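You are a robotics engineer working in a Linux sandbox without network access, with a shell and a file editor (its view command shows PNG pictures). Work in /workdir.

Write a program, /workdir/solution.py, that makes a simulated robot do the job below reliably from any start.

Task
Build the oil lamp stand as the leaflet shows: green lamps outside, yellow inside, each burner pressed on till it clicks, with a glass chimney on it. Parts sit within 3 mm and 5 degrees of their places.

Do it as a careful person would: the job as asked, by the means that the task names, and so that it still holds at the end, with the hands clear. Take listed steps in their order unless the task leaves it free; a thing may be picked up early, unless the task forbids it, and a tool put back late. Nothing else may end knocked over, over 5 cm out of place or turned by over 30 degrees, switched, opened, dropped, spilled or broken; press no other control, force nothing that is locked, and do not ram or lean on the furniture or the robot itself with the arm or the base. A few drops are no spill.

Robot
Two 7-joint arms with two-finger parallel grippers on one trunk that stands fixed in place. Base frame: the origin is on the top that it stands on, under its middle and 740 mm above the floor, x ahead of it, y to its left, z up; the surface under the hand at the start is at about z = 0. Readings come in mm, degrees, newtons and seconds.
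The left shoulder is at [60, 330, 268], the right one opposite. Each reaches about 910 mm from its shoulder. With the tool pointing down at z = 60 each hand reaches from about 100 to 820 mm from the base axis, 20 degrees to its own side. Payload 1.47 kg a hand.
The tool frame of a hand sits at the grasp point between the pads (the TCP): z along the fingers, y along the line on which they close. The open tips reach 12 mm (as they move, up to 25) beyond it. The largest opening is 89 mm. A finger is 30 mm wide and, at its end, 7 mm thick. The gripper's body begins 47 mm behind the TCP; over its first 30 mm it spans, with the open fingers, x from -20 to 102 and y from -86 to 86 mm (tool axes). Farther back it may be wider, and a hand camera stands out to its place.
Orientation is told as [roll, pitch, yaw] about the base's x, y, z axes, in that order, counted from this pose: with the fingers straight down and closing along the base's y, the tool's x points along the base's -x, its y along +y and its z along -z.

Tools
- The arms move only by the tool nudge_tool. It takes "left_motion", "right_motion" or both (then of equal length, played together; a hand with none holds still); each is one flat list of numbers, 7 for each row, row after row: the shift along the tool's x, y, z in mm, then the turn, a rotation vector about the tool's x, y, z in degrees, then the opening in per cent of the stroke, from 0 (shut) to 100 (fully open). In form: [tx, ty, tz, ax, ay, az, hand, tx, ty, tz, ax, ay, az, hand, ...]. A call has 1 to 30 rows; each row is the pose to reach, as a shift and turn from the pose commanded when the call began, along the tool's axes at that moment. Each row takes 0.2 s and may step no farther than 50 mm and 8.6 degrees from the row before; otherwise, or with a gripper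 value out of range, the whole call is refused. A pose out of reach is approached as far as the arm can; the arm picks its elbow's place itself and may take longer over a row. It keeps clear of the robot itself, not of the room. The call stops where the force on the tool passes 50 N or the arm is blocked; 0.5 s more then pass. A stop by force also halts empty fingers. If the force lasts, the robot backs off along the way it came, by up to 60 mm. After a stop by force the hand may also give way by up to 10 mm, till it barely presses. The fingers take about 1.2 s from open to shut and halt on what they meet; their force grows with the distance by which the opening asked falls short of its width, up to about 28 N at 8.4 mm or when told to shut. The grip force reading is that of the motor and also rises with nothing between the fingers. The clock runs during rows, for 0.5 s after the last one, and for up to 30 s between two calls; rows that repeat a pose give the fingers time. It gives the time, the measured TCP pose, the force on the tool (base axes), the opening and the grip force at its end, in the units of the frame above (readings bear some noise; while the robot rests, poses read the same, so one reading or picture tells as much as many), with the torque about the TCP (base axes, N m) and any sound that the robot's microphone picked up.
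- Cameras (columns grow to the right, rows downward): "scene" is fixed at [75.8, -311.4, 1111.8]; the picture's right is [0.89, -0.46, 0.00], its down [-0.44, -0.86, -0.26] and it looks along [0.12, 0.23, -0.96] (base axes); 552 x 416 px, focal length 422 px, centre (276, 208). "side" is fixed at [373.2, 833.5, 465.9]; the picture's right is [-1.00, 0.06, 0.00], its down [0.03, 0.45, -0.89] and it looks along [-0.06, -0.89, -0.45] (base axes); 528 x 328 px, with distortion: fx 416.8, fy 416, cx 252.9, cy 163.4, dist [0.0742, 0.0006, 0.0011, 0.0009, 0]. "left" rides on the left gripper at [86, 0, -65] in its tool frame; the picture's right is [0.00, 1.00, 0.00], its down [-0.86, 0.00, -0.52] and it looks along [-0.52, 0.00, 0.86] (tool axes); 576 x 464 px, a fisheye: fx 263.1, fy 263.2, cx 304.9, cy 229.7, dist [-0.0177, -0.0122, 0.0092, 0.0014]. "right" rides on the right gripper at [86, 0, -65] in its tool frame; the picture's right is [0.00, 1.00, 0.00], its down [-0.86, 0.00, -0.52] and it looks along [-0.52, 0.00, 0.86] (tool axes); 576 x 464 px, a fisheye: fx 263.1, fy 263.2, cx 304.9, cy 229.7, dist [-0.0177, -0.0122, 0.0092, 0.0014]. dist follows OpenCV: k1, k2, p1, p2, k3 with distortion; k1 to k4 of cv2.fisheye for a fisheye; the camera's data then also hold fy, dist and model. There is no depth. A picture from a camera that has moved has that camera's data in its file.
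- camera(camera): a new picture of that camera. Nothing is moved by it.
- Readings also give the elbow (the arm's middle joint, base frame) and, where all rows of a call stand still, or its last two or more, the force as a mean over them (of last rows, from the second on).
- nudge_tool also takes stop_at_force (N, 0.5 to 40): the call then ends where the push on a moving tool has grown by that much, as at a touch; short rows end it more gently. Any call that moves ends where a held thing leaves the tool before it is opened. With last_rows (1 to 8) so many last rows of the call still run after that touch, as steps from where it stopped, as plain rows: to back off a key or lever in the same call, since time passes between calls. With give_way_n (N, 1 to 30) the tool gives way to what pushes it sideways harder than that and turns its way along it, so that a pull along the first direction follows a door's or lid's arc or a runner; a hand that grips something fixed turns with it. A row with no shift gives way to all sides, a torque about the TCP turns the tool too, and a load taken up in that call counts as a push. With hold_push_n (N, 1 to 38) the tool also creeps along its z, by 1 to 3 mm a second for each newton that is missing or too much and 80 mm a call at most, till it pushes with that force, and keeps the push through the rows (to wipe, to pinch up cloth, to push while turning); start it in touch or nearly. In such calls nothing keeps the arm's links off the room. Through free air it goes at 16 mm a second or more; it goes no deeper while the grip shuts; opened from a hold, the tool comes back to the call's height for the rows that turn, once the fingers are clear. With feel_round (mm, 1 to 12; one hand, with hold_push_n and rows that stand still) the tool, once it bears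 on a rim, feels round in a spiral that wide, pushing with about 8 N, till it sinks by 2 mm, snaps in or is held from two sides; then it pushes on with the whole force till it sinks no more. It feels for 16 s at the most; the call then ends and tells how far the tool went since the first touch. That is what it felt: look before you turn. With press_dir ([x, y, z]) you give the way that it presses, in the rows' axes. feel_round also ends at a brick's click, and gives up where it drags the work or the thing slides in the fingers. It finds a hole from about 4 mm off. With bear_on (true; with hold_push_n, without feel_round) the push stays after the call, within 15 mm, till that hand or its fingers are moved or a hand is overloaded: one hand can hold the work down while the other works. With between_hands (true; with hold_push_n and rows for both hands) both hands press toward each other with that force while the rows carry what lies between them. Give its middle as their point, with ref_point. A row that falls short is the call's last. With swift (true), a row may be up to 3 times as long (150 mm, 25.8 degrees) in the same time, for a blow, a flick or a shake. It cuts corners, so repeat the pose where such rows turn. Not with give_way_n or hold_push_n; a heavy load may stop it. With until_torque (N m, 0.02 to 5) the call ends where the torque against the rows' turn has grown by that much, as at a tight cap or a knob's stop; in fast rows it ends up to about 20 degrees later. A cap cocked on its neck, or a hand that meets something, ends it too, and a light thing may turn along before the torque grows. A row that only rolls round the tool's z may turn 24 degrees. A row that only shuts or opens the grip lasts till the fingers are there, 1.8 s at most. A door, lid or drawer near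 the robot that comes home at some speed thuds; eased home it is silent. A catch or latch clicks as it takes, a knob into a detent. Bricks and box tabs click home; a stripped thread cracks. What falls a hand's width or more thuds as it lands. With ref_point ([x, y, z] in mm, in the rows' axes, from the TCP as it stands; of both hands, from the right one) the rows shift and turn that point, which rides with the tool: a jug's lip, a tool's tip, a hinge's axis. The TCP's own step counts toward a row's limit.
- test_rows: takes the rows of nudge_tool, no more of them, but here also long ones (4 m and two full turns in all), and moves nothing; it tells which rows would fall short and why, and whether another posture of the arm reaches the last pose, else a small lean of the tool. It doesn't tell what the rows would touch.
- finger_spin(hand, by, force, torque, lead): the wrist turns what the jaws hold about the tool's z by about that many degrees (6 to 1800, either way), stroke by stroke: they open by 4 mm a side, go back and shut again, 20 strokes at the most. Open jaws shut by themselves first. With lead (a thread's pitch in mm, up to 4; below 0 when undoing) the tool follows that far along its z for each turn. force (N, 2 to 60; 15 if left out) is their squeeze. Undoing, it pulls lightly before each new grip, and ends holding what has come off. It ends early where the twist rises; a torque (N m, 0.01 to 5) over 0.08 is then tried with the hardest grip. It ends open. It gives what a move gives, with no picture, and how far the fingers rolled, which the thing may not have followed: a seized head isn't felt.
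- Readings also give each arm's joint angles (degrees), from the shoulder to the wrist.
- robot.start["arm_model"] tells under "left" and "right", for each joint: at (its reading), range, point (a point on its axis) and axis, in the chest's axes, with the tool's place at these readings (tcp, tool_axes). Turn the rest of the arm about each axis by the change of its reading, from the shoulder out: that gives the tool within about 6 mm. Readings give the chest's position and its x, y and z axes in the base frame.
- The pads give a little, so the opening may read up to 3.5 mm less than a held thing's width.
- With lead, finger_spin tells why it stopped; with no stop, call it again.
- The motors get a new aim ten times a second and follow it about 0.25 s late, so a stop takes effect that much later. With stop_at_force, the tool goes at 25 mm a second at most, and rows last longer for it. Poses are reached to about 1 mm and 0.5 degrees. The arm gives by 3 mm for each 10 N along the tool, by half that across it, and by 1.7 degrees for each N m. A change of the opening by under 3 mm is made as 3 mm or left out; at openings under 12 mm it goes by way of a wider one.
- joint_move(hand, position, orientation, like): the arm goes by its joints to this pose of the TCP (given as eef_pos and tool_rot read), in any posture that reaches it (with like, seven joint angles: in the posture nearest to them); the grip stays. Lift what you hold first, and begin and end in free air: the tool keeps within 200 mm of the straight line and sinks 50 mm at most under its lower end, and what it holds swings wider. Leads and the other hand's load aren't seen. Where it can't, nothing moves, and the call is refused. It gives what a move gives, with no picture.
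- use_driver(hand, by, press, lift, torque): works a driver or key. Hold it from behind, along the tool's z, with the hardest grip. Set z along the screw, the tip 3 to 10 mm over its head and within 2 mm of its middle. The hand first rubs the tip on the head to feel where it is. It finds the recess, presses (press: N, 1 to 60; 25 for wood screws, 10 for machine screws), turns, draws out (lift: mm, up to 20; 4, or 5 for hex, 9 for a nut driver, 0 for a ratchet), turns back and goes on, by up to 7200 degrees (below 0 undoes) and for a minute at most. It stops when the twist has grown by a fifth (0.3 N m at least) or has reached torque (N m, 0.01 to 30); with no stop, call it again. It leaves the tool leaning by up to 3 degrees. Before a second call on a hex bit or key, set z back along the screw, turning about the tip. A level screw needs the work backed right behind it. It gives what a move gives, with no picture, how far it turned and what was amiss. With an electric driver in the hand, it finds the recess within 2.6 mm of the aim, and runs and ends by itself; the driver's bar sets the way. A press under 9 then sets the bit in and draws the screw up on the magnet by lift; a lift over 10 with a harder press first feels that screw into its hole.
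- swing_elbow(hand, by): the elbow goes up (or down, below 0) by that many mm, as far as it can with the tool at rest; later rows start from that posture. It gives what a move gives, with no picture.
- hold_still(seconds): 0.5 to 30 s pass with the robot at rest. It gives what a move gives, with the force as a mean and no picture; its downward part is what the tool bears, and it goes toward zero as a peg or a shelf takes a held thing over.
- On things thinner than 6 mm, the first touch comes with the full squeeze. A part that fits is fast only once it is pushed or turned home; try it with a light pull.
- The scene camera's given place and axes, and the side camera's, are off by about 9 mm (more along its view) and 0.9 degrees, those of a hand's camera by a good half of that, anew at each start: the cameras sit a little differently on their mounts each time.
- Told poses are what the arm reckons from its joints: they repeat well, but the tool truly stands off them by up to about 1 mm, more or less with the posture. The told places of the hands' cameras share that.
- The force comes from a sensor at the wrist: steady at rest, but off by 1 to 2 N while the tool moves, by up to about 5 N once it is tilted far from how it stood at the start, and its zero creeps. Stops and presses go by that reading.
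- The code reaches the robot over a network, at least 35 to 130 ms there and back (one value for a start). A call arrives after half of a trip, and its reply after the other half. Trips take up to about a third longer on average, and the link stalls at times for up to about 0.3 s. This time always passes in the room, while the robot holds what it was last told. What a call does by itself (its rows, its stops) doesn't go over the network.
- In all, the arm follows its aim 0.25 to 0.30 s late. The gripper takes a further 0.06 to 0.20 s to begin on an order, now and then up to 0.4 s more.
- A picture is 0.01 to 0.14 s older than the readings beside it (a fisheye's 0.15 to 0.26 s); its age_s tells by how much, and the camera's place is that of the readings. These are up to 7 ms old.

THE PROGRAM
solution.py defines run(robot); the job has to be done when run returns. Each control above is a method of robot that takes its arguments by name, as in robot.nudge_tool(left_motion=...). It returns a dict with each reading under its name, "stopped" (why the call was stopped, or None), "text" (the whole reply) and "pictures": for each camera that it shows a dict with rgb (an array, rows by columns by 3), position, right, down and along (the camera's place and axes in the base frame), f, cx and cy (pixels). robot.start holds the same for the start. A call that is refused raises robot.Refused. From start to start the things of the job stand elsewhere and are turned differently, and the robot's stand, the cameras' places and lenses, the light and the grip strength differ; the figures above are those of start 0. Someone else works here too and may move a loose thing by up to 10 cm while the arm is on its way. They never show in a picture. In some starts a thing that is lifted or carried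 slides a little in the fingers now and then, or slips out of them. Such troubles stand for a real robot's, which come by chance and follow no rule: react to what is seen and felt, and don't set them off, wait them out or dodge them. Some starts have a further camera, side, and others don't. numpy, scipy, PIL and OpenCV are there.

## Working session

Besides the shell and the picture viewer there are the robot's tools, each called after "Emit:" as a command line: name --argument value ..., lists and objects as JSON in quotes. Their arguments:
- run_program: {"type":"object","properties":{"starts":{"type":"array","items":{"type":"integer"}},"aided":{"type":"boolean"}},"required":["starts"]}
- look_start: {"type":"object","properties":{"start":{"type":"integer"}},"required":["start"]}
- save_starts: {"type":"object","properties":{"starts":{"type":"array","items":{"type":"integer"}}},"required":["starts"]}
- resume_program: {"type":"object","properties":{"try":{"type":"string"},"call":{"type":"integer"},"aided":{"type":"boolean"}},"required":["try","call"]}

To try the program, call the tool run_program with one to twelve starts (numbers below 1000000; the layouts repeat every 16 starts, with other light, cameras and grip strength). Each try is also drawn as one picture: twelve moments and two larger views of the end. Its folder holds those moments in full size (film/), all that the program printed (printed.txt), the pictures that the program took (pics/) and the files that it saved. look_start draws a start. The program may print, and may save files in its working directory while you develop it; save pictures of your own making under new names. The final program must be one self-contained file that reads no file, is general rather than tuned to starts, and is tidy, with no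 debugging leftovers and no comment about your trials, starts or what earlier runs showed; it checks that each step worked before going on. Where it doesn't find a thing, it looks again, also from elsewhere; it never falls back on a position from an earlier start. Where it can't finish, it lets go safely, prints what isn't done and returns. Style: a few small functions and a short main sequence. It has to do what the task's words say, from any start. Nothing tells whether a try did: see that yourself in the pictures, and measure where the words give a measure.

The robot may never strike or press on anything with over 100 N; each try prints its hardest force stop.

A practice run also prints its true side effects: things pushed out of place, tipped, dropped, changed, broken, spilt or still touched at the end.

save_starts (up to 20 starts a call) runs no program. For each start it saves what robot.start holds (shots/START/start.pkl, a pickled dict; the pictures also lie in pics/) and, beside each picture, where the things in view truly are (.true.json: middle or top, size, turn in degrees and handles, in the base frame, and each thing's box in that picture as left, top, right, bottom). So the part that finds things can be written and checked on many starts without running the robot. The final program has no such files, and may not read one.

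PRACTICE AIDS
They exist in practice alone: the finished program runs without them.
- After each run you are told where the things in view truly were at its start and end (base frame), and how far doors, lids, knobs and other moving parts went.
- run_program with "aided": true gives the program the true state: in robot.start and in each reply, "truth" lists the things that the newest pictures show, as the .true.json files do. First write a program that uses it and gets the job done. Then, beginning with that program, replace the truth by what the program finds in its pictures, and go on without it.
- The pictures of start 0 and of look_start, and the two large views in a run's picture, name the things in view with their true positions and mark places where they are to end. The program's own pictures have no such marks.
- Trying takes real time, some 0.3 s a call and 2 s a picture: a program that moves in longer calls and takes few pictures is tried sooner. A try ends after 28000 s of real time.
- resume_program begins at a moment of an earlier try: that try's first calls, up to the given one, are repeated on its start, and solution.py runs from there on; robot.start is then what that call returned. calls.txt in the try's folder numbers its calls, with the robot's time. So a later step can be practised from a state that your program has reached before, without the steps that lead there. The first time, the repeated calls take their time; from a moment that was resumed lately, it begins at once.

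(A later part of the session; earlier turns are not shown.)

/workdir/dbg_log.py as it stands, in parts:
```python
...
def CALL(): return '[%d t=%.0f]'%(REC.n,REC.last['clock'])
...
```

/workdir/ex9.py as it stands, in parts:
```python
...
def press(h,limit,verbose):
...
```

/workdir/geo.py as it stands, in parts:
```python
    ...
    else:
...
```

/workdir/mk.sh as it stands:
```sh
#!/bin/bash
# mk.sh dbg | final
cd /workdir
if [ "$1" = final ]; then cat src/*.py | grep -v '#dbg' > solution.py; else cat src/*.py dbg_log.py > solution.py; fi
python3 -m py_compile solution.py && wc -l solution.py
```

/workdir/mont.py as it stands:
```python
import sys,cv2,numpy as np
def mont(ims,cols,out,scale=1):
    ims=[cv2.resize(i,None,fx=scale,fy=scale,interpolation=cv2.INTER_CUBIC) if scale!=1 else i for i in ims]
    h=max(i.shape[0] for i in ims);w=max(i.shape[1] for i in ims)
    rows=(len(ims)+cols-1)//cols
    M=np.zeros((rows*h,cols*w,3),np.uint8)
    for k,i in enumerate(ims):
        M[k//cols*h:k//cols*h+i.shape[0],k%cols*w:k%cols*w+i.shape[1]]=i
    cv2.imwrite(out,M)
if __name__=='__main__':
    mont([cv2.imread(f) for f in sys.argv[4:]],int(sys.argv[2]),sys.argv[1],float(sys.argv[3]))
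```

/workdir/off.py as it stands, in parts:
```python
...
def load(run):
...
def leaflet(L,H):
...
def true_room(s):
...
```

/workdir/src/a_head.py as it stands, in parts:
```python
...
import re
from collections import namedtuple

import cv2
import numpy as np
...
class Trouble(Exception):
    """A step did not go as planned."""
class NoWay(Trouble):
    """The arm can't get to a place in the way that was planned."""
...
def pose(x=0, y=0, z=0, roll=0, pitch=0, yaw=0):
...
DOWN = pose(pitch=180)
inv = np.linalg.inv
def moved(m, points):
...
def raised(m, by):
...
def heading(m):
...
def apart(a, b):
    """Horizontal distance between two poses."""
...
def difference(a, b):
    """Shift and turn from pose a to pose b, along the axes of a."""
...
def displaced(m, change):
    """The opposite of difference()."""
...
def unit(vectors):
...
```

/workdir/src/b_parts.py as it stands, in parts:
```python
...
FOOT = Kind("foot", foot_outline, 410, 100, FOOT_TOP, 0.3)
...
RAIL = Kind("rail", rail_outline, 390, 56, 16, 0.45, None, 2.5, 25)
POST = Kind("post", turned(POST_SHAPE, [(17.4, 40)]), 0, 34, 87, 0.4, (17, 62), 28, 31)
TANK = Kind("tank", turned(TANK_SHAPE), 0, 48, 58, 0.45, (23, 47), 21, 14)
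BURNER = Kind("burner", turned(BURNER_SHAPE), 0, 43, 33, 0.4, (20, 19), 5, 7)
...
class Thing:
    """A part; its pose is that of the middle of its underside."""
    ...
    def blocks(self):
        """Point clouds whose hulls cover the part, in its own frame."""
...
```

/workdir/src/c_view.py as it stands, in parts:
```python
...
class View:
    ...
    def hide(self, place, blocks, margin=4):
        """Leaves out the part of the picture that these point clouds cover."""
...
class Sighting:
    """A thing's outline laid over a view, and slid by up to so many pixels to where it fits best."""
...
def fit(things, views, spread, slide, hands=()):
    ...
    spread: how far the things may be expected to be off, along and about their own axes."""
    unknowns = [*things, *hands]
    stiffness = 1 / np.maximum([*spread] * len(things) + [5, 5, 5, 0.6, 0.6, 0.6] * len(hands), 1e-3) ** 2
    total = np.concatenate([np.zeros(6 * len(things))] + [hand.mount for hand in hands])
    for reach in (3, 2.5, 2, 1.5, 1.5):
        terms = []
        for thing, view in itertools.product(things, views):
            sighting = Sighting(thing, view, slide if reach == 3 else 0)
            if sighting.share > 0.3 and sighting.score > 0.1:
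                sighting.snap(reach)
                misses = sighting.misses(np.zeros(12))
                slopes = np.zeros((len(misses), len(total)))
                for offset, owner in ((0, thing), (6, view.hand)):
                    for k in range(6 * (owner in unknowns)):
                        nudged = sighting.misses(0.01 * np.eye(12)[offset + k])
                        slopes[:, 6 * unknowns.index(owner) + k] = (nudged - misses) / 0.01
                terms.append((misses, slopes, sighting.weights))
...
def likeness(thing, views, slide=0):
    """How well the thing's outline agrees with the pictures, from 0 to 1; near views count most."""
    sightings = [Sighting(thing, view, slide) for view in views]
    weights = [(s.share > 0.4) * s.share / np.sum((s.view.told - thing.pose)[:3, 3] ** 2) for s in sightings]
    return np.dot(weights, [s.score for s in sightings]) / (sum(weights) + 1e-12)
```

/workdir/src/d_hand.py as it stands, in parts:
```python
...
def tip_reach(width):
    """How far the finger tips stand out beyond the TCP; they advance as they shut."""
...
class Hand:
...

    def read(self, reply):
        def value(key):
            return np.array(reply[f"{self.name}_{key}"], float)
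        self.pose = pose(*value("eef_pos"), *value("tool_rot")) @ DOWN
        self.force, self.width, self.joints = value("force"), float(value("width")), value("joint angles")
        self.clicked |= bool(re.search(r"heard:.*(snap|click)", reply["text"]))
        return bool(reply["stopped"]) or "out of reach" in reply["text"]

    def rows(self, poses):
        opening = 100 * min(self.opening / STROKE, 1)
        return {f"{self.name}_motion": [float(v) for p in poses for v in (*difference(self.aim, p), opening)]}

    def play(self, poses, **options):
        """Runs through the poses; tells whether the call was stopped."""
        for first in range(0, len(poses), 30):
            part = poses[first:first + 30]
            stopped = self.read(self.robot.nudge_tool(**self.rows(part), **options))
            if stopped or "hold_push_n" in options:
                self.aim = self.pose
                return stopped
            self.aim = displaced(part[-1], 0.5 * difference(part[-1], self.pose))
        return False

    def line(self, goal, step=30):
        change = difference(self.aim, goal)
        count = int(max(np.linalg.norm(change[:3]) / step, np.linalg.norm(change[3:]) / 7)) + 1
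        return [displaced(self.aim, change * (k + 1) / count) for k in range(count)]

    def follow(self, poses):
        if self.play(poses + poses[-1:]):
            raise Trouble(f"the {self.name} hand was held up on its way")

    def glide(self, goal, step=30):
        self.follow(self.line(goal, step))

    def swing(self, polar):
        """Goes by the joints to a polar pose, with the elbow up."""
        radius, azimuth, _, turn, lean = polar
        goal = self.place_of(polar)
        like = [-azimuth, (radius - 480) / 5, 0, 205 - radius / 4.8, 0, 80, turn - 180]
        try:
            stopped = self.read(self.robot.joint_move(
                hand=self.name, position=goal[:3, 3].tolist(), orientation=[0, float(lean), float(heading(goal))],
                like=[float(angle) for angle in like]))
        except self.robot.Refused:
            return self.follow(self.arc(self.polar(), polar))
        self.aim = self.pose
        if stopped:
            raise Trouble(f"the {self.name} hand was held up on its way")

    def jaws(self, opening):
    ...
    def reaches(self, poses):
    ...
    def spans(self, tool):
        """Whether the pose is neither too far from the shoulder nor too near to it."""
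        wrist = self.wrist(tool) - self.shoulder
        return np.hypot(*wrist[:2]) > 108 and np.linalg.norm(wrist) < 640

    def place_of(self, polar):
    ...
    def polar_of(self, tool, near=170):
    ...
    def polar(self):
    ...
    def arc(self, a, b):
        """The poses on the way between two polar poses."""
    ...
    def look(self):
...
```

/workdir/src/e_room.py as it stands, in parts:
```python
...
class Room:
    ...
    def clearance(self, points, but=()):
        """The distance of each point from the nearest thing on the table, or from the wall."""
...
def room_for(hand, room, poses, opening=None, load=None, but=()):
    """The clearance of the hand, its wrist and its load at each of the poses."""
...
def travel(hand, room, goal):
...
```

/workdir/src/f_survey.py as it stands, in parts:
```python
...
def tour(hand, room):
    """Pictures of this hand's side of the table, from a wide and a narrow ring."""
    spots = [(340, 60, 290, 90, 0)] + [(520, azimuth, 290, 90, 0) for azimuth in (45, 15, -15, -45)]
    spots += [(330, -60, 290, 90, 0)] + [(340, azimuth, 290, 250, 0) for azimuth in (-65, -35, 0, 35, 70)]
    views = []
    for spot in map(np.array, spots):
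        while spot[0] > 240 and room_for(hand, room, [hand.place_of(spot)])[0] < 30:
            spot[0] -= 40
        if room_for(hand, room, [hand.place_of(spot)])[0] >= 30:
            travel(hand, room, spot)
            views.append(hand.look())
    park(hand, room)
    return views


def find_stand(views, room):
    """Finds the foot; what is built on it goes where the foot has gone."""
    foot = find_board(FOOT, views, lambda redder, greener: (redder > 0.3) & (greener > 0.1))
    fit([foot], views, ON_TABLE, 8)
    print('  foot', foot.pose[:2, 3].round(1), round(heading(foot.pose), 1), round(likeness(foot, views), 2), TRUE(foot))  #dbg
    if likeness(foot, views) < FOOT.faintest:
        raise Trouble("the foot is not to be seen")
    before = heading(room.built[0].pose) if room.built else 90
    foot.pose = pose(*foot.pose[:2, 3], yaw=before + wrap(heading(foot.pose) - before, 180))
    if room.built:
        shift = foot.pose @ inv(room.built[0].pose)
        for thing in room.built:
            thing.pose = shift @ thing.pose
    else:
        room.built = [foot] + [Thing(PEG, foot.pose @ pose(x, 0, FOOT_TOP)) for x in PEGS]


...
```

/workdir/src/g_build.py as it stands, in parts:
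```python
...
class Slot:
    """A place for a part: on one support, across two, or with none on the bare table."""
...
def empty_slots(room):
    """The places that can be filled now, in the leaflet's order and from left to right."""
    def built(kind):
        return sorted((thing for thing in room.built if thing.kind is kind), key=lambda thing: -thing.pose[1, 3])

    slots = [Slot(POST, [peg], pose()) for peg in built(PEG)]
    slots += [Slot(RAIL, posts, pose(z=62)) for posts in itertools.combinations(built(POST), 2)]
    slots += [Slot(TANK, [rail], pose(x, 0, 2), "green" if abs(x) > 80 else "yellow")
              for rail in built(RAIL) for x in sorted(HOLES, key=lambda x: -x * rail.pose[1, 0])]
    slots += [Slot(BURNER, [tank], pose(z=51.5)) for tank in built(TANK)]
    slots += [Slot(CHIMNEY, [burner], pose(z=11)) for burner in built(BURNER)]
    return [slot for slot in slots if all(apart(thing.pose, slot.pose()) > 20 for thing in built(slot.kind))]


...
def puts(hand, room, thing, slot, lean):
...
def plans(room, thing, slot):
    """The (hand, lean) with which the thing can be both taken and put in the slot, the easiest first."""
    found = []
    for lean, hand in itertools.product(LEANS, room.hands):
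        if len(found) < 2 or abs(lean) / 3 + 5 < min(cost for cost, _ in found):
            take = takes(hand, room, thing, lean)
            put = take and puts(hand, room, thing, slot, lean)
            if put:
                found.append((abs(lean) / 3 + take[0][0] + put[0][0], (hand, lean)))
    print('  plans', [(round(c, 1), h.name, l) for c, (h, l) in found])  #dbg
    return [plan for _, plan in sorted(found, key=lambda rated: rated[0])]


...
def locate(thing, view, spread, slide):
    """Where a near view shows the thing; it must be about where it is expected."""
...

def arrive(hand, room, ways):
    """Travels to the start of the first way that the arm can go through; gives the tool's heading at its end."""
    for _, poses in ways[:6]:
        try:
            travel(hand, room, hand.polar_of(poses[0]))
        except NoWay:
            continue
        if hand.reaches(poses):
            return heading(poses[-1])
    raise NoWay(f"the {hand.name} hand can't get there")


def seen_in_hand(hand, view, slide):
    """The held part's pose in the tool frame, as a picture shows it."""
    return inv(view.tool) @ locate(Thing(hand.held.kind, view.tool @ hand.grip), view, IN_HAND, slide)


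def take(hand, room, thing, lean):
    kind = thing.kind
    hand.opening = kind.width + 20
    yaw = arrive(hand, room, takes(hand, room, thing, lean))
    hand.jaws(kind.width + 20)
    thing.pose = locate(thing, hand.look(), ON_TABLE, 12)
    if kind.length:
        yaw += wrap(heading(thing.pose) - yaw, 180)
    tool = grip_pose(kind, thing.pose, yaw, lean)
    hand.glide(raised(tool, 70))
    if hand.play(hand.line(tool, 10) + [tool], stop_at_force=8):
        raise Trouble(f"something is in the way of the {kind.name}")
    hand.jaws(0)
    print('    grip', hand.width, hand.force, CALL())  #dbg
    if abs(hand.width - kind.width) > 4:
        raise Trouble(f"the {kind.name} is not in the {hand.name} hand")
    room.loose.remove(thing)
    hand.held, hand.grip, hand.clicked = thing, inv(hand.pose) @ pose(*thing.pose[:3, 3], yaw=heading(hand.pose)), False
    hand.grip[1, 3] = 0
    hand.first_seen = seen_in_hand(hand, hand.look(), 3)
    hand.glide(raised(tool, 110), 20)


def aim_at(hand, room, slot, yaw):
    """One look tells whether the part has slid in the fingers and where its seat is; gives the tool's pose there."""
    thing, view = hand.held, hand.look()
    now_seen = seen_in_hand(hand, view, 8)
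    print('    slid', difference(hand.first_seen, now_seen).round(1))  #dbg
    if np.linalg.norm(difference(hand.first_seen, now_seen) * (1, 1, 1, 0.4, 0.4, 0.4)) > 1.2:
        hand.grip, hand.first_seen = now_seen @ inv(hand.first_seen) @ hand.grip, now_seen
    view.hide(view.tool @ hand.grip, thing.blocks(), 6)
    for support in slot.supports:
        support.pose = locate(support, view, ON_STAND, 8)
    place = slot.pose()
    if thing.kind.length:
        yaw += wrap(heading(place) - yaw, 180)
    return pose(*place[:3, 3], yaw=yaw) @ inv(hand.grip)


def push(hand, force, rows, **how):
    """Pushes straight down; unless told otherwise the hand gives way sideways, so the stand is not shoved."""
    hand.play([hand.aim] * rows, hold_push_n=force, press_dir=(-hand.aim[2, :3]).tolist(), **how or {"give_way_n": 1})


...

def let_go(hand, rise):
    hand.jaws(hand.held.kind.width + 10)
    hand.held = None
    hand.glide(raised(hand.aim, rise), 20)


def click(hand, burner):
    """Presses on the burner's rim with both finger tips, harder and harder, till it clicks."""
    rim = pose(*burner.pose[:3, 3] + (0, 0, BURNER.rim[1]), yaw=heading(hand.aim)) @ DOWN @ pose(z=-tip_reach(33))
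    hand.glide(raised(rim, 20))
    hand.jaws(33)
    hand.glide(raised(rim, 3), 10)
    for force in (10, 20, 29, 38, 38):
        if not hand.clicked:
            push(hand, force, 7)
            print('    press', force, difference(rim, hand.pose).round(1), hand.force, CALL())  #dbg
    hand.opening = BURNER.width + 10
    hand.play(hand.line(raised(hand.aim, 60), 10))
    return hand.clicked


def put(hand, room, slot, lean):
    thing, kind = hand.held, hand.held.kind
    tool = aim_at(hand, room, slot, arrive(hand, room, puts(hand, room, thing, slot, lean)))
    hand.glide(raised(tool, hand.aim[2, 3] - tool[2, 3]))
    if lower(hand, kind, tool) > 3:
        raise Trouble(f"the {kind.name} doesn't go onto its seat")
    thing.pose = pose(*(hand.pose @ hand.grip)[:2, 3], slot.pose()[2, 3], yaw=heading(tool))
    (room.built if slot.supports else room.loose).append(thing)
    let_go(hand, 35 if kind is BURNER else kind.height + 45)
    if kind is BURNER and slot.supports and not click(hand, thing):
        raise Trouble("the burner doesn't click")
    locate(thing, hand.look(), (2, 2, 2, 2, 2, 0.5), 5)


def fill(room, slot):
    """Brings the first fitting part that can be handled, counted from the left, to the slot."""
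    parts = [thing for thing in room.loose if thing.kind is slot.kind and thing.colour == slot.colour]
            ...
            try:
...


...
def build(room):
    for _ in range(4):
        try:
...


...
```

```bash
cd /workdir && cat > sub.py <<'EOF'
def sub(f,a,b,cnt=1):
    f='/workdir/src/'+f; s=open(f).read(); assert a in s,(f,a); open(f,'w').write(s.replace(a,b,cnt))
def cut(f,a,b,new):
    """replace from start of a up to (not incl.) b"""
    f='/workdir/src/'+f; s=open(f).read(); i=s.index(a); j=s.index(b,i) if b else len(s); open(f,'w').write(s[:i]+new+s[j:])
EOF
python3 - <<'EOF'
from sub import *
cut('d_hand.py','    def read(self','    def rows','''    def read(self, reply):
        def value(key):
            return np.array(reply[f"{self.name}_{key}"], float)
        self.pose = pose(*value("eef_pos"), *value("tool_rot")) @ DOWN
        self.force, self.width, self.joints = value("force"), float(value("width")), value("joint angles")
        self.clicked |= bool(re.search(r"heard:.*(snap|click)", reply["text"]))
        self.stopped, self.fell_short = bool(reply["stopped"]), "out of reach" in reply["text"]

''')
cut('d_hand.py','    def play(self','    def line','''    def play(self, poses, **options):
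        """Runs through the poses; tells whether the hand came to their end."""
        for first in range(0, len(poses), 30):
            part = poses[first:first + 30]
            self.read(self.robot.nudge_tool(**self.rows(part), **options))
            if self.stopped or self.fell_short:
                self.aim = self.pose
                return False
            self.aim = part[-1]
        return True

''')
cut('d_hand.py','    def follow(self','    def glide','''    def follow(self, poses):
        """A move through free air."""
        if not self.play(poses + poses[-1:]):
            raise (Trouble if self.stopped else NoWay)(f"the {self.name} hand was held up on its way")
        self.aim = displaced(self.aim, 0.5 * difference(self.aim, self.pose))

''')
sub('d_hand.py','''            stopped = self.read(self.robot.joint_move(''','''            self.read(self.robot.joint_move(''')
sub('d_hand.py','''        if stopped:
            raise Trouble''','''        if self.stopped:
            raise Trouble''')
sub('d_hand.py','''        """Whether the pose is neither too far from the shoulder nor too near to it."""
        wrist = self.wrist(tool) - self.shoulder
        return np.hypot(*wrist[:2]) > 108 and np.linalg.norm(wrist) < 640''','''        """Whether the pose is neither too far from the shoulder nor too near to either shoulder."""
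        wrist, other = self.wrist(tool) - self.shoulder, pose(*self.shoulder * (1, -1, 1))
        return np.hypot(*wrist[:2]) > 108 and np.linalg.norm(wrist) < 640 and apart(tool, other) > 215''')
sub('c_view.py','if sighting.share > 0.3 and sighting.score > 0.1:','if sighting.share > 0.2 and sighting.score > 0.1:')
sub('c_view.py','(s.share > 0.4) * s.share /','(s.share > (0.2 if thing.kind.length else 0.4)) * s.share /')
sub('f_survey.py','''            travel(hand, room, spot)
            views.append(hand.look())
    park''','''            with suppress(NoWay):
                travel(hand, room, spot)
                views.append(hand.look())
    park''')
sub('f_survey.py','''                travel(hand, room, spot)
                views.append(hand.look())
            break''','''                with suppress(NoWay):
                    travel(hand, room, spot)
                    views.append(hand.look())
            break''')
sub('a_head.py','from collections import namedtuple\n','from collections import namedtuple\nfrom contextlib import suppress\n')
sub('f_survey.py','''    if likeness(foot, views) < FOOT.faintest:''','''    if likeness(foot, views) < FOOT.faintest / (1 + bool(room.built)):''')
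cut('g_build.py','def arrive(','def seen_in_hand','''def arrive(hand, room, ways):
    """Travels to the start of the first way that the arm can go through; gives the tool's heading at its end."""
    for _, poses in ways[:6]:
        with suppress(NoWay):
            travel(hand, room, hand.polar_of(poses[0]))
            if hand.reaches(poses):
                return heading(poses[-1])
    raise NoWay(f"the {hand.name} hand can't get there")


''')
sub('g_build.py','''    if hand.play(hand.line(tool, 10) + [tool], stop_at_force=8):''','''    if not hand.play(hand.line(tool, 10) + [tool], stop_at_force=8):''')
sub('g_build.py','''    for support in slot.supports:
        support.pose''','''    for other in room.built:
        if slot.supports and other.pose[2, 3] > slot.supports[0].pose[2, 3] + 1:
            view.hide(other.pose, other.blocks())
    for support in slot.supports:
        support.pose''')
cut('g_build.py','def push(','def let_go','''def press(hand, limit, done):
    """Pushes down in small steps till done() or up to a force, and eases off again.
    The springy arm would tip the stand, so each step also steers against side force and drift."""
    start, rest, steer = hand.pose, hand.force, np.zeros(3)
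    slant = 0.4 * unit((hand.shoulder - start[:3, 3]) * (1, 1, 0))
    for _ in range(40):
        force, drift = hand.force - rest, (hand.pose - start)[:3, 3]
        print('     ', (hand.aim - start)[:3, 3].round(1), drift.round(1), force.round(1))  #dbg
        if done() or force[2] > limit:
            break
        if force[2] > 1:
            steer += (0.2 * force - 0.4 * drift) * (1, 1, 0)
        spring = max(hand.pose[2, 3] - hand.aim[2, 3], 0)
        spring += min(1 + 0.3 * spring, 2.5)
        if not hand.play([pose(*steer + spring * slant + (0, 0, drift[2] - spring)) @ start] * 2):
            break
    hand.play(hand.line(hand.pose, 3))


def lower(hand, kind, tool):
    """Lowers the part onto its seat; tells whether it got there."""
    def seated():
        return hand.pose[2, 3] < tool[2, 3] + 1.5

    hand.glide(raised(tool, kind.depth + 4), 15)
    hand.play(hand.line(tool, 1.5), stop_at_force=3)
    print('    touch', difference(tool, hand.pose).round(1), hand.force, CALL())  #dbg
    if not seated():
        press(hand, 8, seated)
    return seated()


''')
cut('g_build.py','def click(','def fill','''def click(hand, burner):
    """Presses on the burner's rim with both finger tips till it clicks."""
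    rim = pose(*burner.pose[:3, 3] + (0, 0, BURNER.rim[1]), yaw=heading(hand.aim)) @ DOWN @ pose(z=-tip_reach(33))
    hand.glide(raised(rim, 20))
    hand.jaws(33)
    hand.glide(raised(rim, 2), 6)
    press(hand, 40, lambda: hand.clicked)
    hand.opening = BURNER.width + 10
    hand.play(hand.line(raised(hand.aim, 60), 5))
    return hand.clicked


def put(hand, room, slot, lean):
    thing, kind = hand.held, hand.held.kind
    tool = aim_at(hand, room, slot, arrive(hand, room, puts(hand, room, thing, slot, lean)))
    hand.glide(raised(tool, hand.aim[2, 3] - tool[2, 3]))
    if not lower(hand, kind, tool):
        raise Trouble(f"the {kind.name} doesn't go onto its seat")
    thing.pose = pose(*(hand.pose @ hand.grip)[:2, 3], slot.pose()[2, 3], yaw=heading(tool))
    (room.built if slot.supports else room.loose).append(thing)
    let_go(hand, 35 if kind is BURNER else kind.height + 45)
    if kind is BURNER and slot.supports and not click(hand, thing):
        raise Trouble("the burner doesn't click")
    locate(thing, hand.look(), (2, 2, 2, 2, 2, 0.5), 5)


''')
sub('g_build.py','''            except NoWay:
                continue
            return put''','''            except NoWay:
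                if not hand.held:
                    continue
            return put''')
sub('g_build.py','pose(z=51.5)','pose(z=50.7)')
sub('g_build.py','for _ in range(4):','for _ in range(2):')
sub('g_build.py',"[(round(c, 1), h.name, l) for c, (h, l) in found]","' '.join('%s%d:%.0f' % (h.name[0], l, c) for c, (h, l) in sorted(found, key=lambda r: r[0])[:3])")
EOF
./mk.sh dbg
cat > rep.py <<'EOF'
"""terse verdict of the last N runs from log.pkl truth / printed.txt"""
import sys,glob,re,pickle,numpy as np
for d in sorted(glob.glob('runs/*'))[-int(sys.argv[1]):]:
    P=[l for l in open(d+'/printed.txt').read().split('\n') if l.strip()]
    steps=[l for l in P if '->' in l]
    print('==',d[5:],len(steps),'moves:',' '.join(re.search(r'(\w+) \[[^\]]*\] ->',l)[1][0]+(l.split('plans')[1].split() or ['NONE'])[0].split(':')[0].replace('l0','L').replace('r0','R') for l in steps))
    for l in P:
        if re.search(r'Looking|Not done|Error|Trouble|NoWay|REFUSED|thud|stopped|out of reach|fall short|clutter|left the',l): print('   ',l.strip()[:170])
EOF
```

```text
1052 solution.py
```

Emit:
run_program --starts '[18,19,20]' --aided true

```text
start 18: the program ran to its end; ended at 735 s after 508 calls; force stops 0; side effects: none; picture: runs/027_start18/film.png
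truly, at the start (base frame, mm): stand foot middle [431.0, 32.0, 30.0], turned -84.0 degrees; bamboo post middle [547.0, 433.0, 44.0], turned -10.0 degrees; bamboo post middle [279.0, -121.0, 44.0], turned -63.0 degrees; bamboo rail middle [294.0, 127.0, 8.0], turned -91.0 degrees; lamp tank middle [514.0, -316.0, 29.0], turned -111.0 degrees; lamp chimney middle [494.0, -221.0, 28.0], turned -84.0 degrees; lamp tank middle [470.0, 293.0, 29.0], turned 141.0 degrees; lamp chimney middle [211.0, 380.0, 28.0], turned 91.0 degrees; lamp tank middle [176.0, -24.0, 29.0], turned -24.0 degrees; lamp chimney middle [122.0, 170.0, 28.0], turned -67.0 degrees; lamp tank middle [389.0, 600.0, 29.0], turned 157.0 degrees; lamp chimney middle [86.0, -224.0, 28.0], turned 108.0 degrees; wick burner middle [474.0, 489.0, 17.0], turned -154.0 degrees; wick burner middle [175.0, -404.0, 17.0], turned -90.0 degrees; wick burner middle [345.0, 441.0, 17.0], turned -158.0 degrees; wick burner middle [99.0, -121.0, 17.0], turned 43.0 degrees
truly, at the end (base frame, mm): stand foot middle [430.0, 32.0, 30.0], turned -84.0 degrees; bamboo post middle [412.0, 203.0, 72.0], turned -40.0 degrees; bamboo post middle [448.0, -139.0, 72.0], turned -78.0 degrees; bamboo rail middle [429.0, 32.0, 98.0], turned -84.0 degrees; lamp tank middle [425.0, 16.0, 130.0], turned -118.0 degrees; lamp chimney middle [494.0, -221.0, 28.0], turned -84.0 degrees; lamp tank middle [512.0, 149.0, 24.0], turned -31.0 degrees; lamp chimney middle [211.0, 380.0, 28.0], turned 91.0 degrees; lamp tank middle [333.0, 156.0, 24.0], turned -92.0 degrees; lamp chimney middle [122.0, 170.0, 28.0], turned -67.0 degrees; lamp tank middle [417.0, 149.0, 121.0], turned 107.0 degrees; lamp chimney middle [86.0, -224.0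, 28.0], turned 108.0 degrees; wick burner middle [446.0, 418.0, 17.0], turned -154.0 degrees; wick burner middle [175.0, -404.0, 17.0], turned -90.0 degrees; wick burner middle [345.0, 441.0, 17.0], turned -158.0 degrees; wick burner middle [99.0, -121.0, 17.0], turned 43.0 degrees
490 0.69, bu  345 442 0.66, bu  100 -121 0.60, bu  175 -404 0.59, ch  211 380 0.39, ch  335 149 0.37, ch  123 171 0.34, ch  507 151 0.31, ch  494 -221 0.30, ch  86 -225 0.28, burner [475. 490.] -> [419. 149. 143.] [421 t=608]  plans l0:6 l15:11
    see burner [-0.1 -0.2 -0.   0.  -0.   0. ] 0.83 err[-0.3  1.  -0.5] tilt 0 [427 t=628]
    grip 0.0 [ 0.7  0.2 -0.3] [430 t=635]
Looking again: the burner is not in the left hand.
  foot [431.2  32.5] 96.1 0.33 err[ 1.2  0.5 -0.5] tilt 0
bu  447 418 0.65, bu  345 442 0.64, bu  100 -121 0.61, bu  175 -404 0.59, ch  211 380 0.39, ch  335 150 0.37, ch  508 148 0.33, ch  122 171 0.33, ch  494 -221 0.29, ch  87 -225 0.27,

start 19: the program ran to its end; ended at 848 s after 602 calls; force stops 0; side effects: none; picture: runs/027_start19/film.png
truly, at the start (base frame, mm): stand foot middle [417.0, -248.0, 30.0], turned -91.0 degrees; bamboo post middle [285.0, -110.0, 44.0], turned -117.0 degrees; bamboo post middle [411.0, -617.0, 44.0], turned 17.0 degrees; bamboo rail middle [192.0, -264.0, 8.0], turned -89.0 degrees; lamp tank middle [228.0, -509.0, 29.0], turned -117.0 degrees; lamp chimney middle [115.0, -462.0, 28.0], turned 149.0 degrees; lamp tank middle [413.0, 163.0, 29.0], turned -88.0 degrees; lamp chimney middle [559.0, 54.0, 28.0], turned 123.0 degrees; lamp tank middle [425.0, -523.0, 29.0], turned 102.0 degrees; lamp chimney middle [324.0, 191.0, 28.0], turned -7.0 degrees; lamp tank middle [536.0, -69.0, 29.0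], turned -158.0 degrees; lamp chimney middle [155.0, -601.0, 28.0], turned 83.0 degrees; wick burner middle [208.0, 27.0, 17.0], turned -67.0 degrees; wick burner middle [351.0, -506.0, 17.0], turned -121.0 degrees; wick burner middle [185.0, 100.0, 17.0], turned 107.0 degrees; wick burner middle [511.0, -282.0, 17.0], turned 88.0 degrees
truly, at the end (base frame, mm): stand foot middle [417.0, -248.0, 30.0], turned -91.0 degrees; bamboo post middle [419.0, -76.0, 72.0], turned -132.0 degrees; bamboo post middle [416.0, -420.0, 72.0], turned 31.0 degrees; bamboo rail middle [418.0, -248.0, 98.0], turned -90.0 degrees; lamp tank middle [417.0, -365.0, 121.0], turned -57.0 degrees; lamp chimney middle [115.0, -462.0, 28.0], turned 149.0 degrees; lamp tank middle [418.0, -209.0, 121.0], turned -119.0 degrees; lamp chimney middle [559.0, 54.0, 28.0], turned 123.0 degrees; lamp tank middle [418.0, -286.0, 121.0], turned -140.0 degrees; lamp chimney middle [324.0, 191.0, 28.0], turned -7.0 degrees; lamp tank middle [419.0, -130.0, 121.0], turned -99.0 degrees; lamp chimney middle [155.0, -601.0, 28.0], turned 83.0 degrees; wick burner middle [418.0, -209.0, 160.0], turned -111.0 degrees; wick burner middle [350.0, -507.0, 17.0], turned 75.0 degrees; wick burner middle [419.0, -130.0, 160.0], turned 90.0 degrees; wick burner middle [418.0, -286.0, 160.0], turned 165.0 degrees

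      [-0.6 -0.3 -2.3] [-0.2  0.4 -0.1] [ 0.  -0.5  4. ]
      [-1.1 -0.5 -4. ] [-0.2  0.3 -0.1] [ 0.3 -0.1  7.1]
      [-1.9 -0.5 -6.1] [-0.2  0.  -0.2] [ 0.3  1.1 10.5]
Looking again: the burner doesn't go onto its seat.
    see burner [ 0.5  0.3 -1.1  0.   1.9 -0. ] 0.68 err[ 0.7 -0.7 -1.2] tilt 0 [521 t=745]
    slid [ 0.4  0.1 -0.3  0.  -0.3  0. ]
    touch [-0.1  0.5 -0.4 -0.  -0.2 -0.2] [ 0.1  0.2 -0.1] [524 t=750]
    see burner [ 0.9 -0.3 -1.9  0.9  1.3  0. ] 0.69 err[ 0.8 -0.4 -2.4] tilt 0 [528 t=754]
  foot [ 417.4 -247.8] 89.3 0.33 err[ 0.4  0.2 -0.5] tilt 0
bu  351 -506 0.62, ch  155 -600 0.47, ch  324 191 0.44, ch  116 -462 0.41, ch  559 54 0.39,

start 20: the program ran to its end; ended at 584 s after 418 calls; force stops 0; side effects: none; picture: runs/027_start20/film.png
truly, at the start (base frame, mm): stand foot middle [426.0, 74.0, 30.0], turned 69.0 degrees; bamboo post middle [771.0, 498.0, 44.0], turned 89.0 degrees; bamboo post middle [312.0, -233.0, 44.0], turned 20.0 degrees; bamboo rail middle [319.0, 239.0, 8.0], turned -131.0 degrees; lamp tank middle [29.0, -104.0, 29.0], turned -165.0 degrees; lamp chimney middle [103.0, 107.0, 28.0], turned -113.0 degrees; lamp tank middle [708.0, 202.0, 29.0], turned 21.0 degrees; lamp chimney middle [592.0, 314.0, 28.0], turned -161.0 degrees; lamp tank middle [-42.0, -154.0, 29.0], turned 46.0 degrees; lamp chimney middle [479.0, 426.0, 28.0], turned 34.0 degrees; lamp tank middle [623.0, 436.0, 29.0], turned 147.0 degrees; lamp chimney middle [134.0, 29.0, 28.0], turned -13.0 degrees; wick burner middle [430.0, 517.0, 17.0], turned 21.0 degrees; wick burner middle [226.0, -204.0, 17.0], turned -31.0 degrees; wick burner middle [178.0, 274.0, 17.0], turned 101.0 degrees; wick burner middle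 [196.0, -288.0, 17.0], turned -54.0 degrees
truly, at the end (base frame, mm): stand foot middle [426.0, 74.0, 30.0], turned 69.0 degrees; bamboo post middle [488.0, 235.0, 72.0], turned 58.0 degrees; bamboo post middle [365.0, -87.0, 72.0], turned 50.0 degrees; bamboo rail middle [427.0, 75.0, 98.0], turned -111.0 degrees; lamp tank middle [29.0, -104.0, 29.0], turned -165.0 degrees; lamp chimney middle [103.0, 107.0, 28.0], turned -113.0 degrees; lamp tank middle [724.0, 137.0, 29.0], turned 35.0 degrees; lamp chimney middle [592.0, 314.0, 28.0], turned -161.0 degrees; lamp tank middle [-42.0, -154.0, 29.0], turned 47.0 degrees; lamp chimney middle [479.0, 426.0, 28.0], turned 34.0 degrees; lamp tank middle [469.0, 184.0, 121.0], turned 102.0 degrees; lamp chimney middle [134.0, 29.0, 28.0], turned -13.0 degrees; wick burner middle [430.0, 517.0, 17.0], turned 21.0 degrees; wick burner middle [226.0, -204.0, 17.0], turned -31.0 degrees; wick burner middle [178.0, 274.0, 17.0], turned 101.0 degrees; wick burner middle [196.0, -288.0, 17.0], turned -54.0 degrees
t=463]
    see tank [-0.1  0.2  1.3 -0.  -1.3 -0. ] 0.73 err[-0.4 -0.1  1.3] tilt 0 [320 t=464]
Looking again: the right hand can't get there.
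    see tank [ 0.4  0.2  0.7  0.  -0.9  0. ] 0.72 err[0.7 0.1 0.7] tilt 0 [330 t=477]
    slid [ 0.5 -0.  -0.6  0.   0.4  0. ]
    touch [ 0.   0.2 -0.  -0.  -0.  -0. ] [ 1.7 -1.7  4.9] [333 t=483]
    see tank [-0.3  0.2  1.8 -0.  -0.3  0. ] 0.85 err[-0.2  0.1  1.8] tilt 0 [337 t=487]
  foot [427.5  76. ] 69.1 0.32 err[ 1.5  2.  -0.5] tilt 0
bu  430 517 0.66, bu  225 -204 0.65, bu  196 -287 0.63, bu  177 274 0.60, tag 29 -103 0.56, ch  479 427 0.47, tay -42 -154 0.46, ch  134 29 0.44, ch  103 107 0.43, ch  592 314 0.40,
```

```bash
cd /workdir && python3 rep.py 3
```

```text
== 027_start18 9 moves: pL pR rL tL tL tR tR bL bL
    Looking again: the burner doesn't go onto its seat.
    [333] nudge_tool ['heard: thud, thud']
    Looking again: the burner is not in the left hand.
== 027_start19 12 moves: pR pR rr-15 tR tR tR tR bR bR bR bR bR
    [315] nudge_tool ['stopped in row 4 (right hand): the held thing left the tool; the commanded pose is now the measured one']
    Looking again: the burner is not in the right hand.
    Looking again: the burner doesn't go onto its seat.
== 027_start20 6 moves: pl15 pR rL tL tL tR
    Looking again: the tank is not in the left hand.
    Looking again: the right hand can't get there.
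```

```bash
cd /workdir && cat > seg.sh <<'EOF'
#!/bin/bash
# seg.sh RUN pattern before after : terse part of the print
grep -v '^ *$' /workdir/runs/$1*/printed.txt | sed -E 's/-0\. /0 /g; s/-0\.\]/0]/g; s/\. / /g; s/\.\]/]/g; s/ +/ /g; s/\[ /[/g; s/ \]/]/g; s/ tilt 0//; s/ t=[0-9]+//' | grep -E -m${5:-9} -B$3 -A$4 -- "$2" | cut -c1-210
EOF
chmod +x seg.sh; ./seg.sh 027_start18 'Looking again: the burner does' 13 5; echo; ./seg.sh 027_start19 'left the tool' 28 8; echo;  ./seg.sh 027_start19 'burner doesn' 12 0; echo; ./seg.sh 027_start20 'Looking' 4 3
```

```text
burner [475 490] -> [419 148 143] [304] plans l0:6 l15:11
 see burner [-1.1 0.1 0 0 0 0] 0.83 err[0.1 0.7 -0.5] [313]
 grip 42.3 [0.2 0.2 -0.3] [316]
 see burner [-0.1 0.1 -0.8 0 1.4 0] 0.65 err[0.1 1.1 -1.3] [318]
 see burner [-0.4 0.1 -0.5 0 1.8 0] 0.58 err[-0.2 0.5 -0.1] [324]
 slid [-0.3 0 0.2 0 0.4 0]
 see tank [0.2 0.3 0 0 0 0] 0.73 err[0.4 0.6 0] [324]
 touch [0.1 -0.3 -1.8 0.2 -0.2 0] [0 0.4 0.3] [327]
 [0 0 0] [0 0 0] [0 0 0]
 [-0.4 0.2 -1] [0.2 -0.1 0] [0.1 0 1.8]
 [-0.9 0.5 -2.3] [-0.3 0.2 -0.1] [0.6 -0.5 3.1]
 [-1.2 0.6 -4] [-0.2 0 -0.1] [-0.3 -0.3 6.8]
 [-1.9 0.9 -6.1] [-0.1 0 -0.2] [0.3 0.7 9.7]
Looking again: the burner doesn't go onto its seat.
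 [333] nudge_tool ['heard: thud, thud']
 see burner [0.1 0.1 -0.9 0 1.3 0] 0.65 err[-0.3 1.1 -1.2] [338]
 slid [0.2 0 -0.1 0 0 0]
 touch [0.3 -0.5 0.3 0 0.1 0] [0.2 0.3 0] [341]
 see burner [0.5 0 -0.5 0.1 -0.7 0] 0.77 err[-0.5 1.1 -1] [345]

 see rail [-0.1 0 0 0 0 0] 0.96 err[-0.1 0 0] [251]
 touch [-0.1 -0.2 0 -0.1 0 -0.2] [0.1 0 -0.3] [254]
 see tank [0.8 0.7 0.2 0.3 -1.2 0] 0.75 err[0.1 -0.4 0.2] [258]
tank [228 -508] -> [417 -365 92] [258] plans r0:5 r15:10
 see tank [-0.1 -0.5 0 0 0 0] 0.81 err[0.3 0.2 0] [264]
 grip 47.2 [-0.2 -0.1 0.3] [267]
 see tank [0.3 0.4 1.1 0 -1 0] 0.68 err[0.8 -0.2 1.1] [269]
 see tank [0.9 0.3 0.9 0 -1.2 0] 0.7 err[0 -0.1 0.5] [275]
 slid [0.5 -0.1 -0.2 0 -0.2 0]
 see rail [0 0.1 0 0 0 0] 0.9 err[0 0 0] [275]
 touch [-0.3 0 -0.5 -0.2 0.1 0] [0.1 0 -0.4] [278]
 see tank [0.4 0.1 0 0.2 -0.7 0] 0.74 err[0.5 -0.2 0] [282]
burner [185 100] -> [419 -131 143] [282] plans r0:6 l0:6
 see burner [-0.1 0.1 0 0 0 0] 0.71 err[0.4 0.3 -0.5] [289]
 grip 42.0 [-0.1 -0.2 0.6] [292]
 see burner [-0.2 0.3 0.8 0 0.3 0] 0.64 err[0.1 0 0.3] [294]
 see burner [-0.1 0.2 -0.4 0 1.6 0] 0.55 err[0.2 0.4 -0.1] [300]
 slid [0.1 -0.1 -1.2 0 1.3 0]
 see tank [0.3 0.5 0 0 0 0] 0.74 err[0.6 -0.4 0] [300]
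 touch [0.5 0 -0.4 0 0.1 -0.2] [0.2 0 0.6] [303]
 [0.3 -0.3 0] [0 0 0] [0 0 0]
 [-0.4 -0.2 -1.1] [-0.1 -0.7 0] [0.6 0.3 2.1]
 [-0.7 -0.1 -2.4] [-0.2 -0.4 -0.1] [0.5 -1 4.2]
 [-1 -0.5 -4.1] [0 -0.4 -0.2] [-0.3 0 7.1]
 [-1.8 -0.7 -6.2] [-0.4 -0.3 -0.3] [0.2 -0.1 9.9]
 [-2.5 -1.1 -8.7] [-0.3 -0.2 -0.4] [-0.4 -0.6 13.2]
 [314] nudge_tool ['heard: snap']
 [-3.3 -1.6 -11.2] [-1.6 -1.1 -1.2] [-4.2 -2.6 20.1]
 [315] nudge_tool ['stopped in row 4 (right hand): the held thing left the tool; the commanded pose is now the measured one']
 see burner [-0.4 -0.9 -1.3 0.6 1 0] 0.67 err[0.4 -1.1 -2.1] [318]
burner [209 27] -> [418 -210 143] [318] plans r0:6 l0:8
 see burner [-0.2 -0.2 0 0 0 0] 0.74 err[0.5 -0.3 -0.5] [324]
 grip 0.0 [0.2 0.4 0.1] [327]
Looking again: the burner is not in the right hand.
 foot [417.5 -246.7] 89.3 0.3 err[0.5 1.3 -0.5]
bu 201 112 0.68, bu 351 -505 0.60, bu 511 -282 0.58, ch 155 -600 0.46, ch 324 191 0.46, ch 116 -462 0.41, ch 559 54 0.39, ch 747 -648 0.23, burner [201 112] -> [418 -209 143] [407] plans r0:6 l0:8
 see burner [-0.4 0.2 0 0 0 0] 0.75 err[0.2 0.2 -0.5] [415]

 see burner [-0.6 -0.4 0 0 0 0] 0.73 err[-0.2 0.2 -0.5] [494]
 grip 42.0 [0.3 0.1 0.2] [497]
 see burner [0 0.3 -0.7 0 2.2 0] 0.62 err[-0.3 0.9 -1.2] [499]
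 see burner [0.7 0.3 -1.3 0 1.7 0] 0.67 err[-0.3 -0.5 -0.8] [505]
 slid [0.7 0 -0.5 0 -0.5 0]
 see tank [0.6 -0.7 0 0 0 0] 0.72 err[0.3 0.2 0] [505]
 touch [-0.1 0.2 -1.8 0 -0.2 -0.3] [0.2 0 1] [508]
 [0 0 0] [0 0 0] [0 0 0]
 [-0.4 0 -1] [-0.4 0.5 0] [0.8 -0.8 1.9]
 [-0.6 -0.3 -2.3] [-0.2 0.4 -0.1] [0 -0.5 4]
 [-1.1 -0.5 -4] [-0.2 0.3 -0.1] [0.3 -0.1 7.1]
 [-1.9 -0.5 -6.1] [-0.2 0 -0.2] [0.3 1.1 10.5]
Looking again: the burner doesn't go onto its seat.

 see tank [1.1 0.3 -0.3 0.2 -1 0] 0.77 err[0.6 0.8 -0.3] [216]
tank [708 203] -> [441 111 92] [216] plans l0:10 l15:15 l-15:15
 see tank [0.5 -0.4 0 0 0 0] 0.79 err[0.6 0.5 0] [222]
 grip 0.0 [-0.3 0 0] [225]
Looking again: the tank is not in the left hand.
 foot [426.8 74] 69.1 0.34 err[0.8 0 -0.5]
bu 225 -204 0.67, bu 430 517 0.64, bu 196 -287 0.63, bu 177 274 0.60, tag 29 -103 0.55, ch 479 426 0.47, tay -42 -154 0.46, ch 134 29 0.45, ch 103 107 0.42, ch 592 314 0.42, tank [-42 -154] -> [441 111 92] [306
 see tank [0.3 0 0 0 0 0] 0.83 err[0.5 -0.1 0] [315]
 grip 47.1 [0.1 0 0.1] [318]
 see tank [-0.1 0.2 1.3 0 -1.3 0] 0.73 err[-0.4 -0.1 1.3] [320]
Looking again: the right hand can't get there.
 see tank [0.4 0.2 0.7 0 -0.9 0] 0.72 err[0.7 0.1 0.7] [330]
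 slid [0.5 0 -0.6 0 0.4 0]
 touch [0 0.2 0 0 0 0] [1.7 -1.7 4.9] [333]
```

```bash
cd /workdir && cat > tr.py <<'EOF'
import pickle,sys,glob,numpy as np
L=pickle.load(open(glob.glob(f'runs/{sys.argv[1]}*/log.pkl')[0],'rb')); a,b=int(sys.argv[2]),int(sys.argv[3]); names=sys.argv[4:]
for i in range(a,b+1):
    k,kw,r=L[i]; T=r.get('truth') or []
    hn='left' if 'left_motion' in kw or 'left' in (kw.get('hand'),kw.get('camera')) else 'right'
    print(i,k[:5],len(kw.get(hn+'_motion',[]))//7,r.get('clock'),*[str(r.get(hn+x)).replace(' ','') for x in('_eef_pos','_force','_width')],' '.join('%s%d,%d,%d/%d'%(t['name'].split()[-1][:2],*t['centre'],t['tilt']) for t in T if any(n in t['name'] for n in names) and (t['centre'][2]>60 or 'all' in names)))
EOF
python3 tr.py 027_start18 326 334 tank rail post burner; python3 tr.py 027_start19 312 316 tank rail post burner
```

```text
326 nudge 5 485.6 [418.1,149.3,181.8] [0.0,0.4,-0.7] 42.3 po412,204,72/0 po449,-139,72/0 ra431,32,98/0 ta443,-84,121/0 ta428,72,121/0 ta435,-6,121/0 ta418,148,121/0 bu418,148,170/0
327 nudge 8 488.0 [418.7,149.0,172.7] [0.0,0.4,0.3] 42.3 po412,204,72/0 po449,-139,72/0 ra431,32,98/0 ta443,-84,121/0 ta428,72,121/0 ta435,-6,121/0 ta418,148,121/0 bu418,148,161/0
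328 nudge 2 489.1 [418.9,148.9,172.7] [0.1,0.4,2.1] 42.3 po412,204,72/0 po449,-139,72/0 ra431,32,98/0 ta443,-84,121/0 ta428,72,121/0 ta435,-6,121/0 ta418,148,121/0 bu419,148,161/0
329 nudge 2 490.2 [418.4,149.2,172.6] [0.6,-0.1,3.4] 42.3 po412,204,72/0 po449,-139,72/0 ra431,32,98/0 ta443,-84,121/0 ta427,72,121/0 ta435,-6,121/0 ta418,148,121/0 bu418,148,161/0
330 nudge 2 491.2 [418.5,149.0,172.6] [-0.3,0.1,7.1] 42.3 po412,204,72/0 po449,-139,72/0 ra431,32,98/0 ta443,-84,121/0 ta428,72,121/0 ta435,-6,121/0 ta418,148,121/0 bu418,148,161/0
331 nudge 2 492.3 [418.6,149.0,172.5] [0.3,1.1,10.0] 42.3 po412,204,72/0 po449,-139,72/0 ra431,32,98/0 ta443,-84,121/0 ta428,72,121/0 ta435,-6,121/0 ta418,148,121/0 bu418,148,161/0
332 nudge 3 493.6 [418.5,149.1,172.7] [0.2,0.6,0.6] 42.3 po412,204,72/0 po449,-139,72/0 ra431,32,98/0 ta443,-84,121/0 ta428,72,121/0 ta435,-6,121/0 ta418,148,121/0 bu418,148,161/0
333 nudge 6 495.5 [418.9,149.6,260.3] [0.1,-0.1,-0.9] 42.3 po412,203,72/0 po448,-139,72/0 ra429,32,98/0 ta425,16,130/91 ta417,149,121/0 bu419,149,249/0
334 joint 0 498.3 [446.2,517.7,259.5] [0.3,0.1,-0.7] 42.3 po412,203,72/0 po448,-139,72/0 ra429,32,98/0 ta425,16,130/91 ta417,149,121/0 bu447,517,248/0
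312 nudge 2 450.1 [418.5,-130.6,187.7] [0.2,0.3,10.5] 33.6 po419,-76,72/0 po416,-420,72/0 ra418,-248,98/0 ta417,-365,121/0 ta418,-209,121/0 ta418,-287,121/0 ta419,-131,121/0 bu419,-131,161/0
313 nudge 2 451.1 [418.6,-130.5,187.6] [-0.4,-0.2,13.8] 34.0 po419,-76,72/0 po416,-420,72/0 ra418,-248,98/0 ta417,-365,121/0 ta418,-209,121/0 ta418,-287,121/0 ta419,-131,121/0 bu419,-131,161/0
314 nudge 2 452.8 [417.3,-131.4,186.8] [-4.2,-2.2,20.7] 29.3 po419,-76,72/0 po416,-420,72/0 ra418,-248,98/0 ta417,-365,121/0 ta418,-209,121/0 ta418,-287,121/0 ta420,-131,121/0 bu420,-131,160/0
315 nudge 4 454.0 [417.0,-131.4,186.8] [0.1,0.4,2.9] 32.3 po419,-76,72/0 po416,-420,72/0 ra418,-248,98/0 ta417,-365,121/0 ta418,-209,121/0 ta418,-287,121/0 ta420,-131,121/0 bu420,-131,160/0
316 nudge 12 457.1 [416.6,-131.3,247.0] [0.3,0.2,-0.2] 53.6 po419,-76,72/0 po416,-420,72/0 ra418,-248,98/0 ta417,-365,121/0 ta418,-209,121/0 ta418,-287,121/0 ta418,-130,121/0 bu418,-130,160/0
```

```bash
cd /workdir && cat > t12.py <<'EOF'
from off import *
L,H,V=load('027_start20')
room=true_room(4); room.hands=H
print('leaflet',room.leaflet[:2,3],heading(room.leaflet), leaflet(L,H)[:2,3],heading(leaflet(L,H)))
room.leaflet=leaflet(L,H)
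print(moved(inv(room.leaflet),(724,137,0)), room.clearance(np.array([724,137,10.])))
W=[v for v in V if 226<v.i<306]
t=Thing(TANK,pose(724,137)); print([(v.i,round(Sighting(t,v,3).share,1),round(Sighting(t,v,3).score,2)) for v in W if Sighting(t,v).share>0])
t=Thing(TANK,pose(-42,-154)); print([(v.i,round(Sighting(t,v,3).share,1),round(Sighting(t,v,3).score,2)) for v in W if Sighting(t,v).share>0])
h=H[1]; h.read(L[321][2]); h.aim=h.pose; print(h.polar())
room.loose=[x for x in room.loose if apart(x.pose,pose(-42,-154))>10 and x.kind not in(RAIL,POST)]
room.built+=[Thing(RAIL,room.built[0].pose@pose(z=90))]
h.held=Thing(TANK,pose(-42,-154)); h.grip=inv(h.pose)@pose(-42,-154,110)
start=h.polar()
w=puts(h,room,h.held,Slot(TANK,[],pose(441,111,92)),0); print(len(w))
goal=h.polar_of(w[0][1][0]); print(goal); load=moved(h.grip, np.concatenate(h.held.blocks()))
for rise, widest in itertools.product((0, 140), (700, 400)):
    height = min(max(start[2], goal[2]) + rise, 400)
    stops = [start] + [np.array([np.clip(q[0], 230, widest), q[1], height, *q[3:]]) for q in (start, goal)] + [goal]
    print(rise,widest,[h.spans(h.place_of(q)) for q in stops[1:3]],[room_for(h,room,h.arc(a,b),load=load)[:9].round() for a,b in zip(stops,stops[1:])])
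cv2.imwrite('v/a.png',np.hstack([v.picture['rgb'][...,::-1] for v in V if v.i in(222,315)]))
EOF
python3 t12.py
```

```text
leaflet [552. -44.] -42.0 [560. -12.] -42.0
[ 22.17529103 220.46599844   0.        ] -4.5340015610154865
[(245, np.float64(1.0), np.float64(0.84)), (260, np.float64(1.0), np.float64(0.77)), (263, np.float64(0.1), np.float64(0.67)), (285, np.float64(1.0), np.float64(0.76)), (288, np.float64(0.9), np.float64(0.56)), (294, np.float64(0.1), np.float64(0.53)), (297, np.float64(1.0), np.float64(0.25))]
[(254, np.float64(0.4), np.float64(0.68)), (263, np.float64(1.0), np.float64(0.08)), (266, np.float64(1.0), np.float64(0.01)), (272, np.float64(1.0), np.float64(0.05)), (275, np.float64(1.0), np.float64(0.58)), (278, np.float64(0.2), np.float64(0.77)), (288, np.float64(1.0), np.float64(0.79)), (297, np.float64(0.3), np.float64(0.61)), (301, np.float64(1.0), np.float64(0.04)), (304, np.float64(1.0), np.float64(0.4))]
[ 203.44367771 -119.9928983   154.          105.2928983    -0.        ]
22
[570.90158851 -45.38030499 218.68624109 105.38030499  -0.        ]
0 700 [np.True_, np.True_] [array([48., 36.]), array([ 18.,  -1., -19., -25., -24., -25., -23., -16.,   4.]), array([69.])]
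0 400 [np.True_, np.True_] [array([48., 36.]), array([ 18.,   1., -14., -20.,  -9., -24., -18.,  -0.,  33.]), array([69., 69., 69., 69., 69.])]
140 700 [np.True_, np.True_] [array([56., 52., 48., 44., 40., 36.]), array([ 18.,  -1., -19., -25., -24., -25., -23., -16.,   4.]), array([181., 153., 125.,  97.,  69.])]
140 400 [np.True_, np.True_] [array([56., 52., 48., 44., 40., 36.]), array([ 18.,   1., -14., -20.,  -9., -24., -18.,  -0.,  33.]), array([189., 169., 149., 129., 109.,  89.,  69.])]
```

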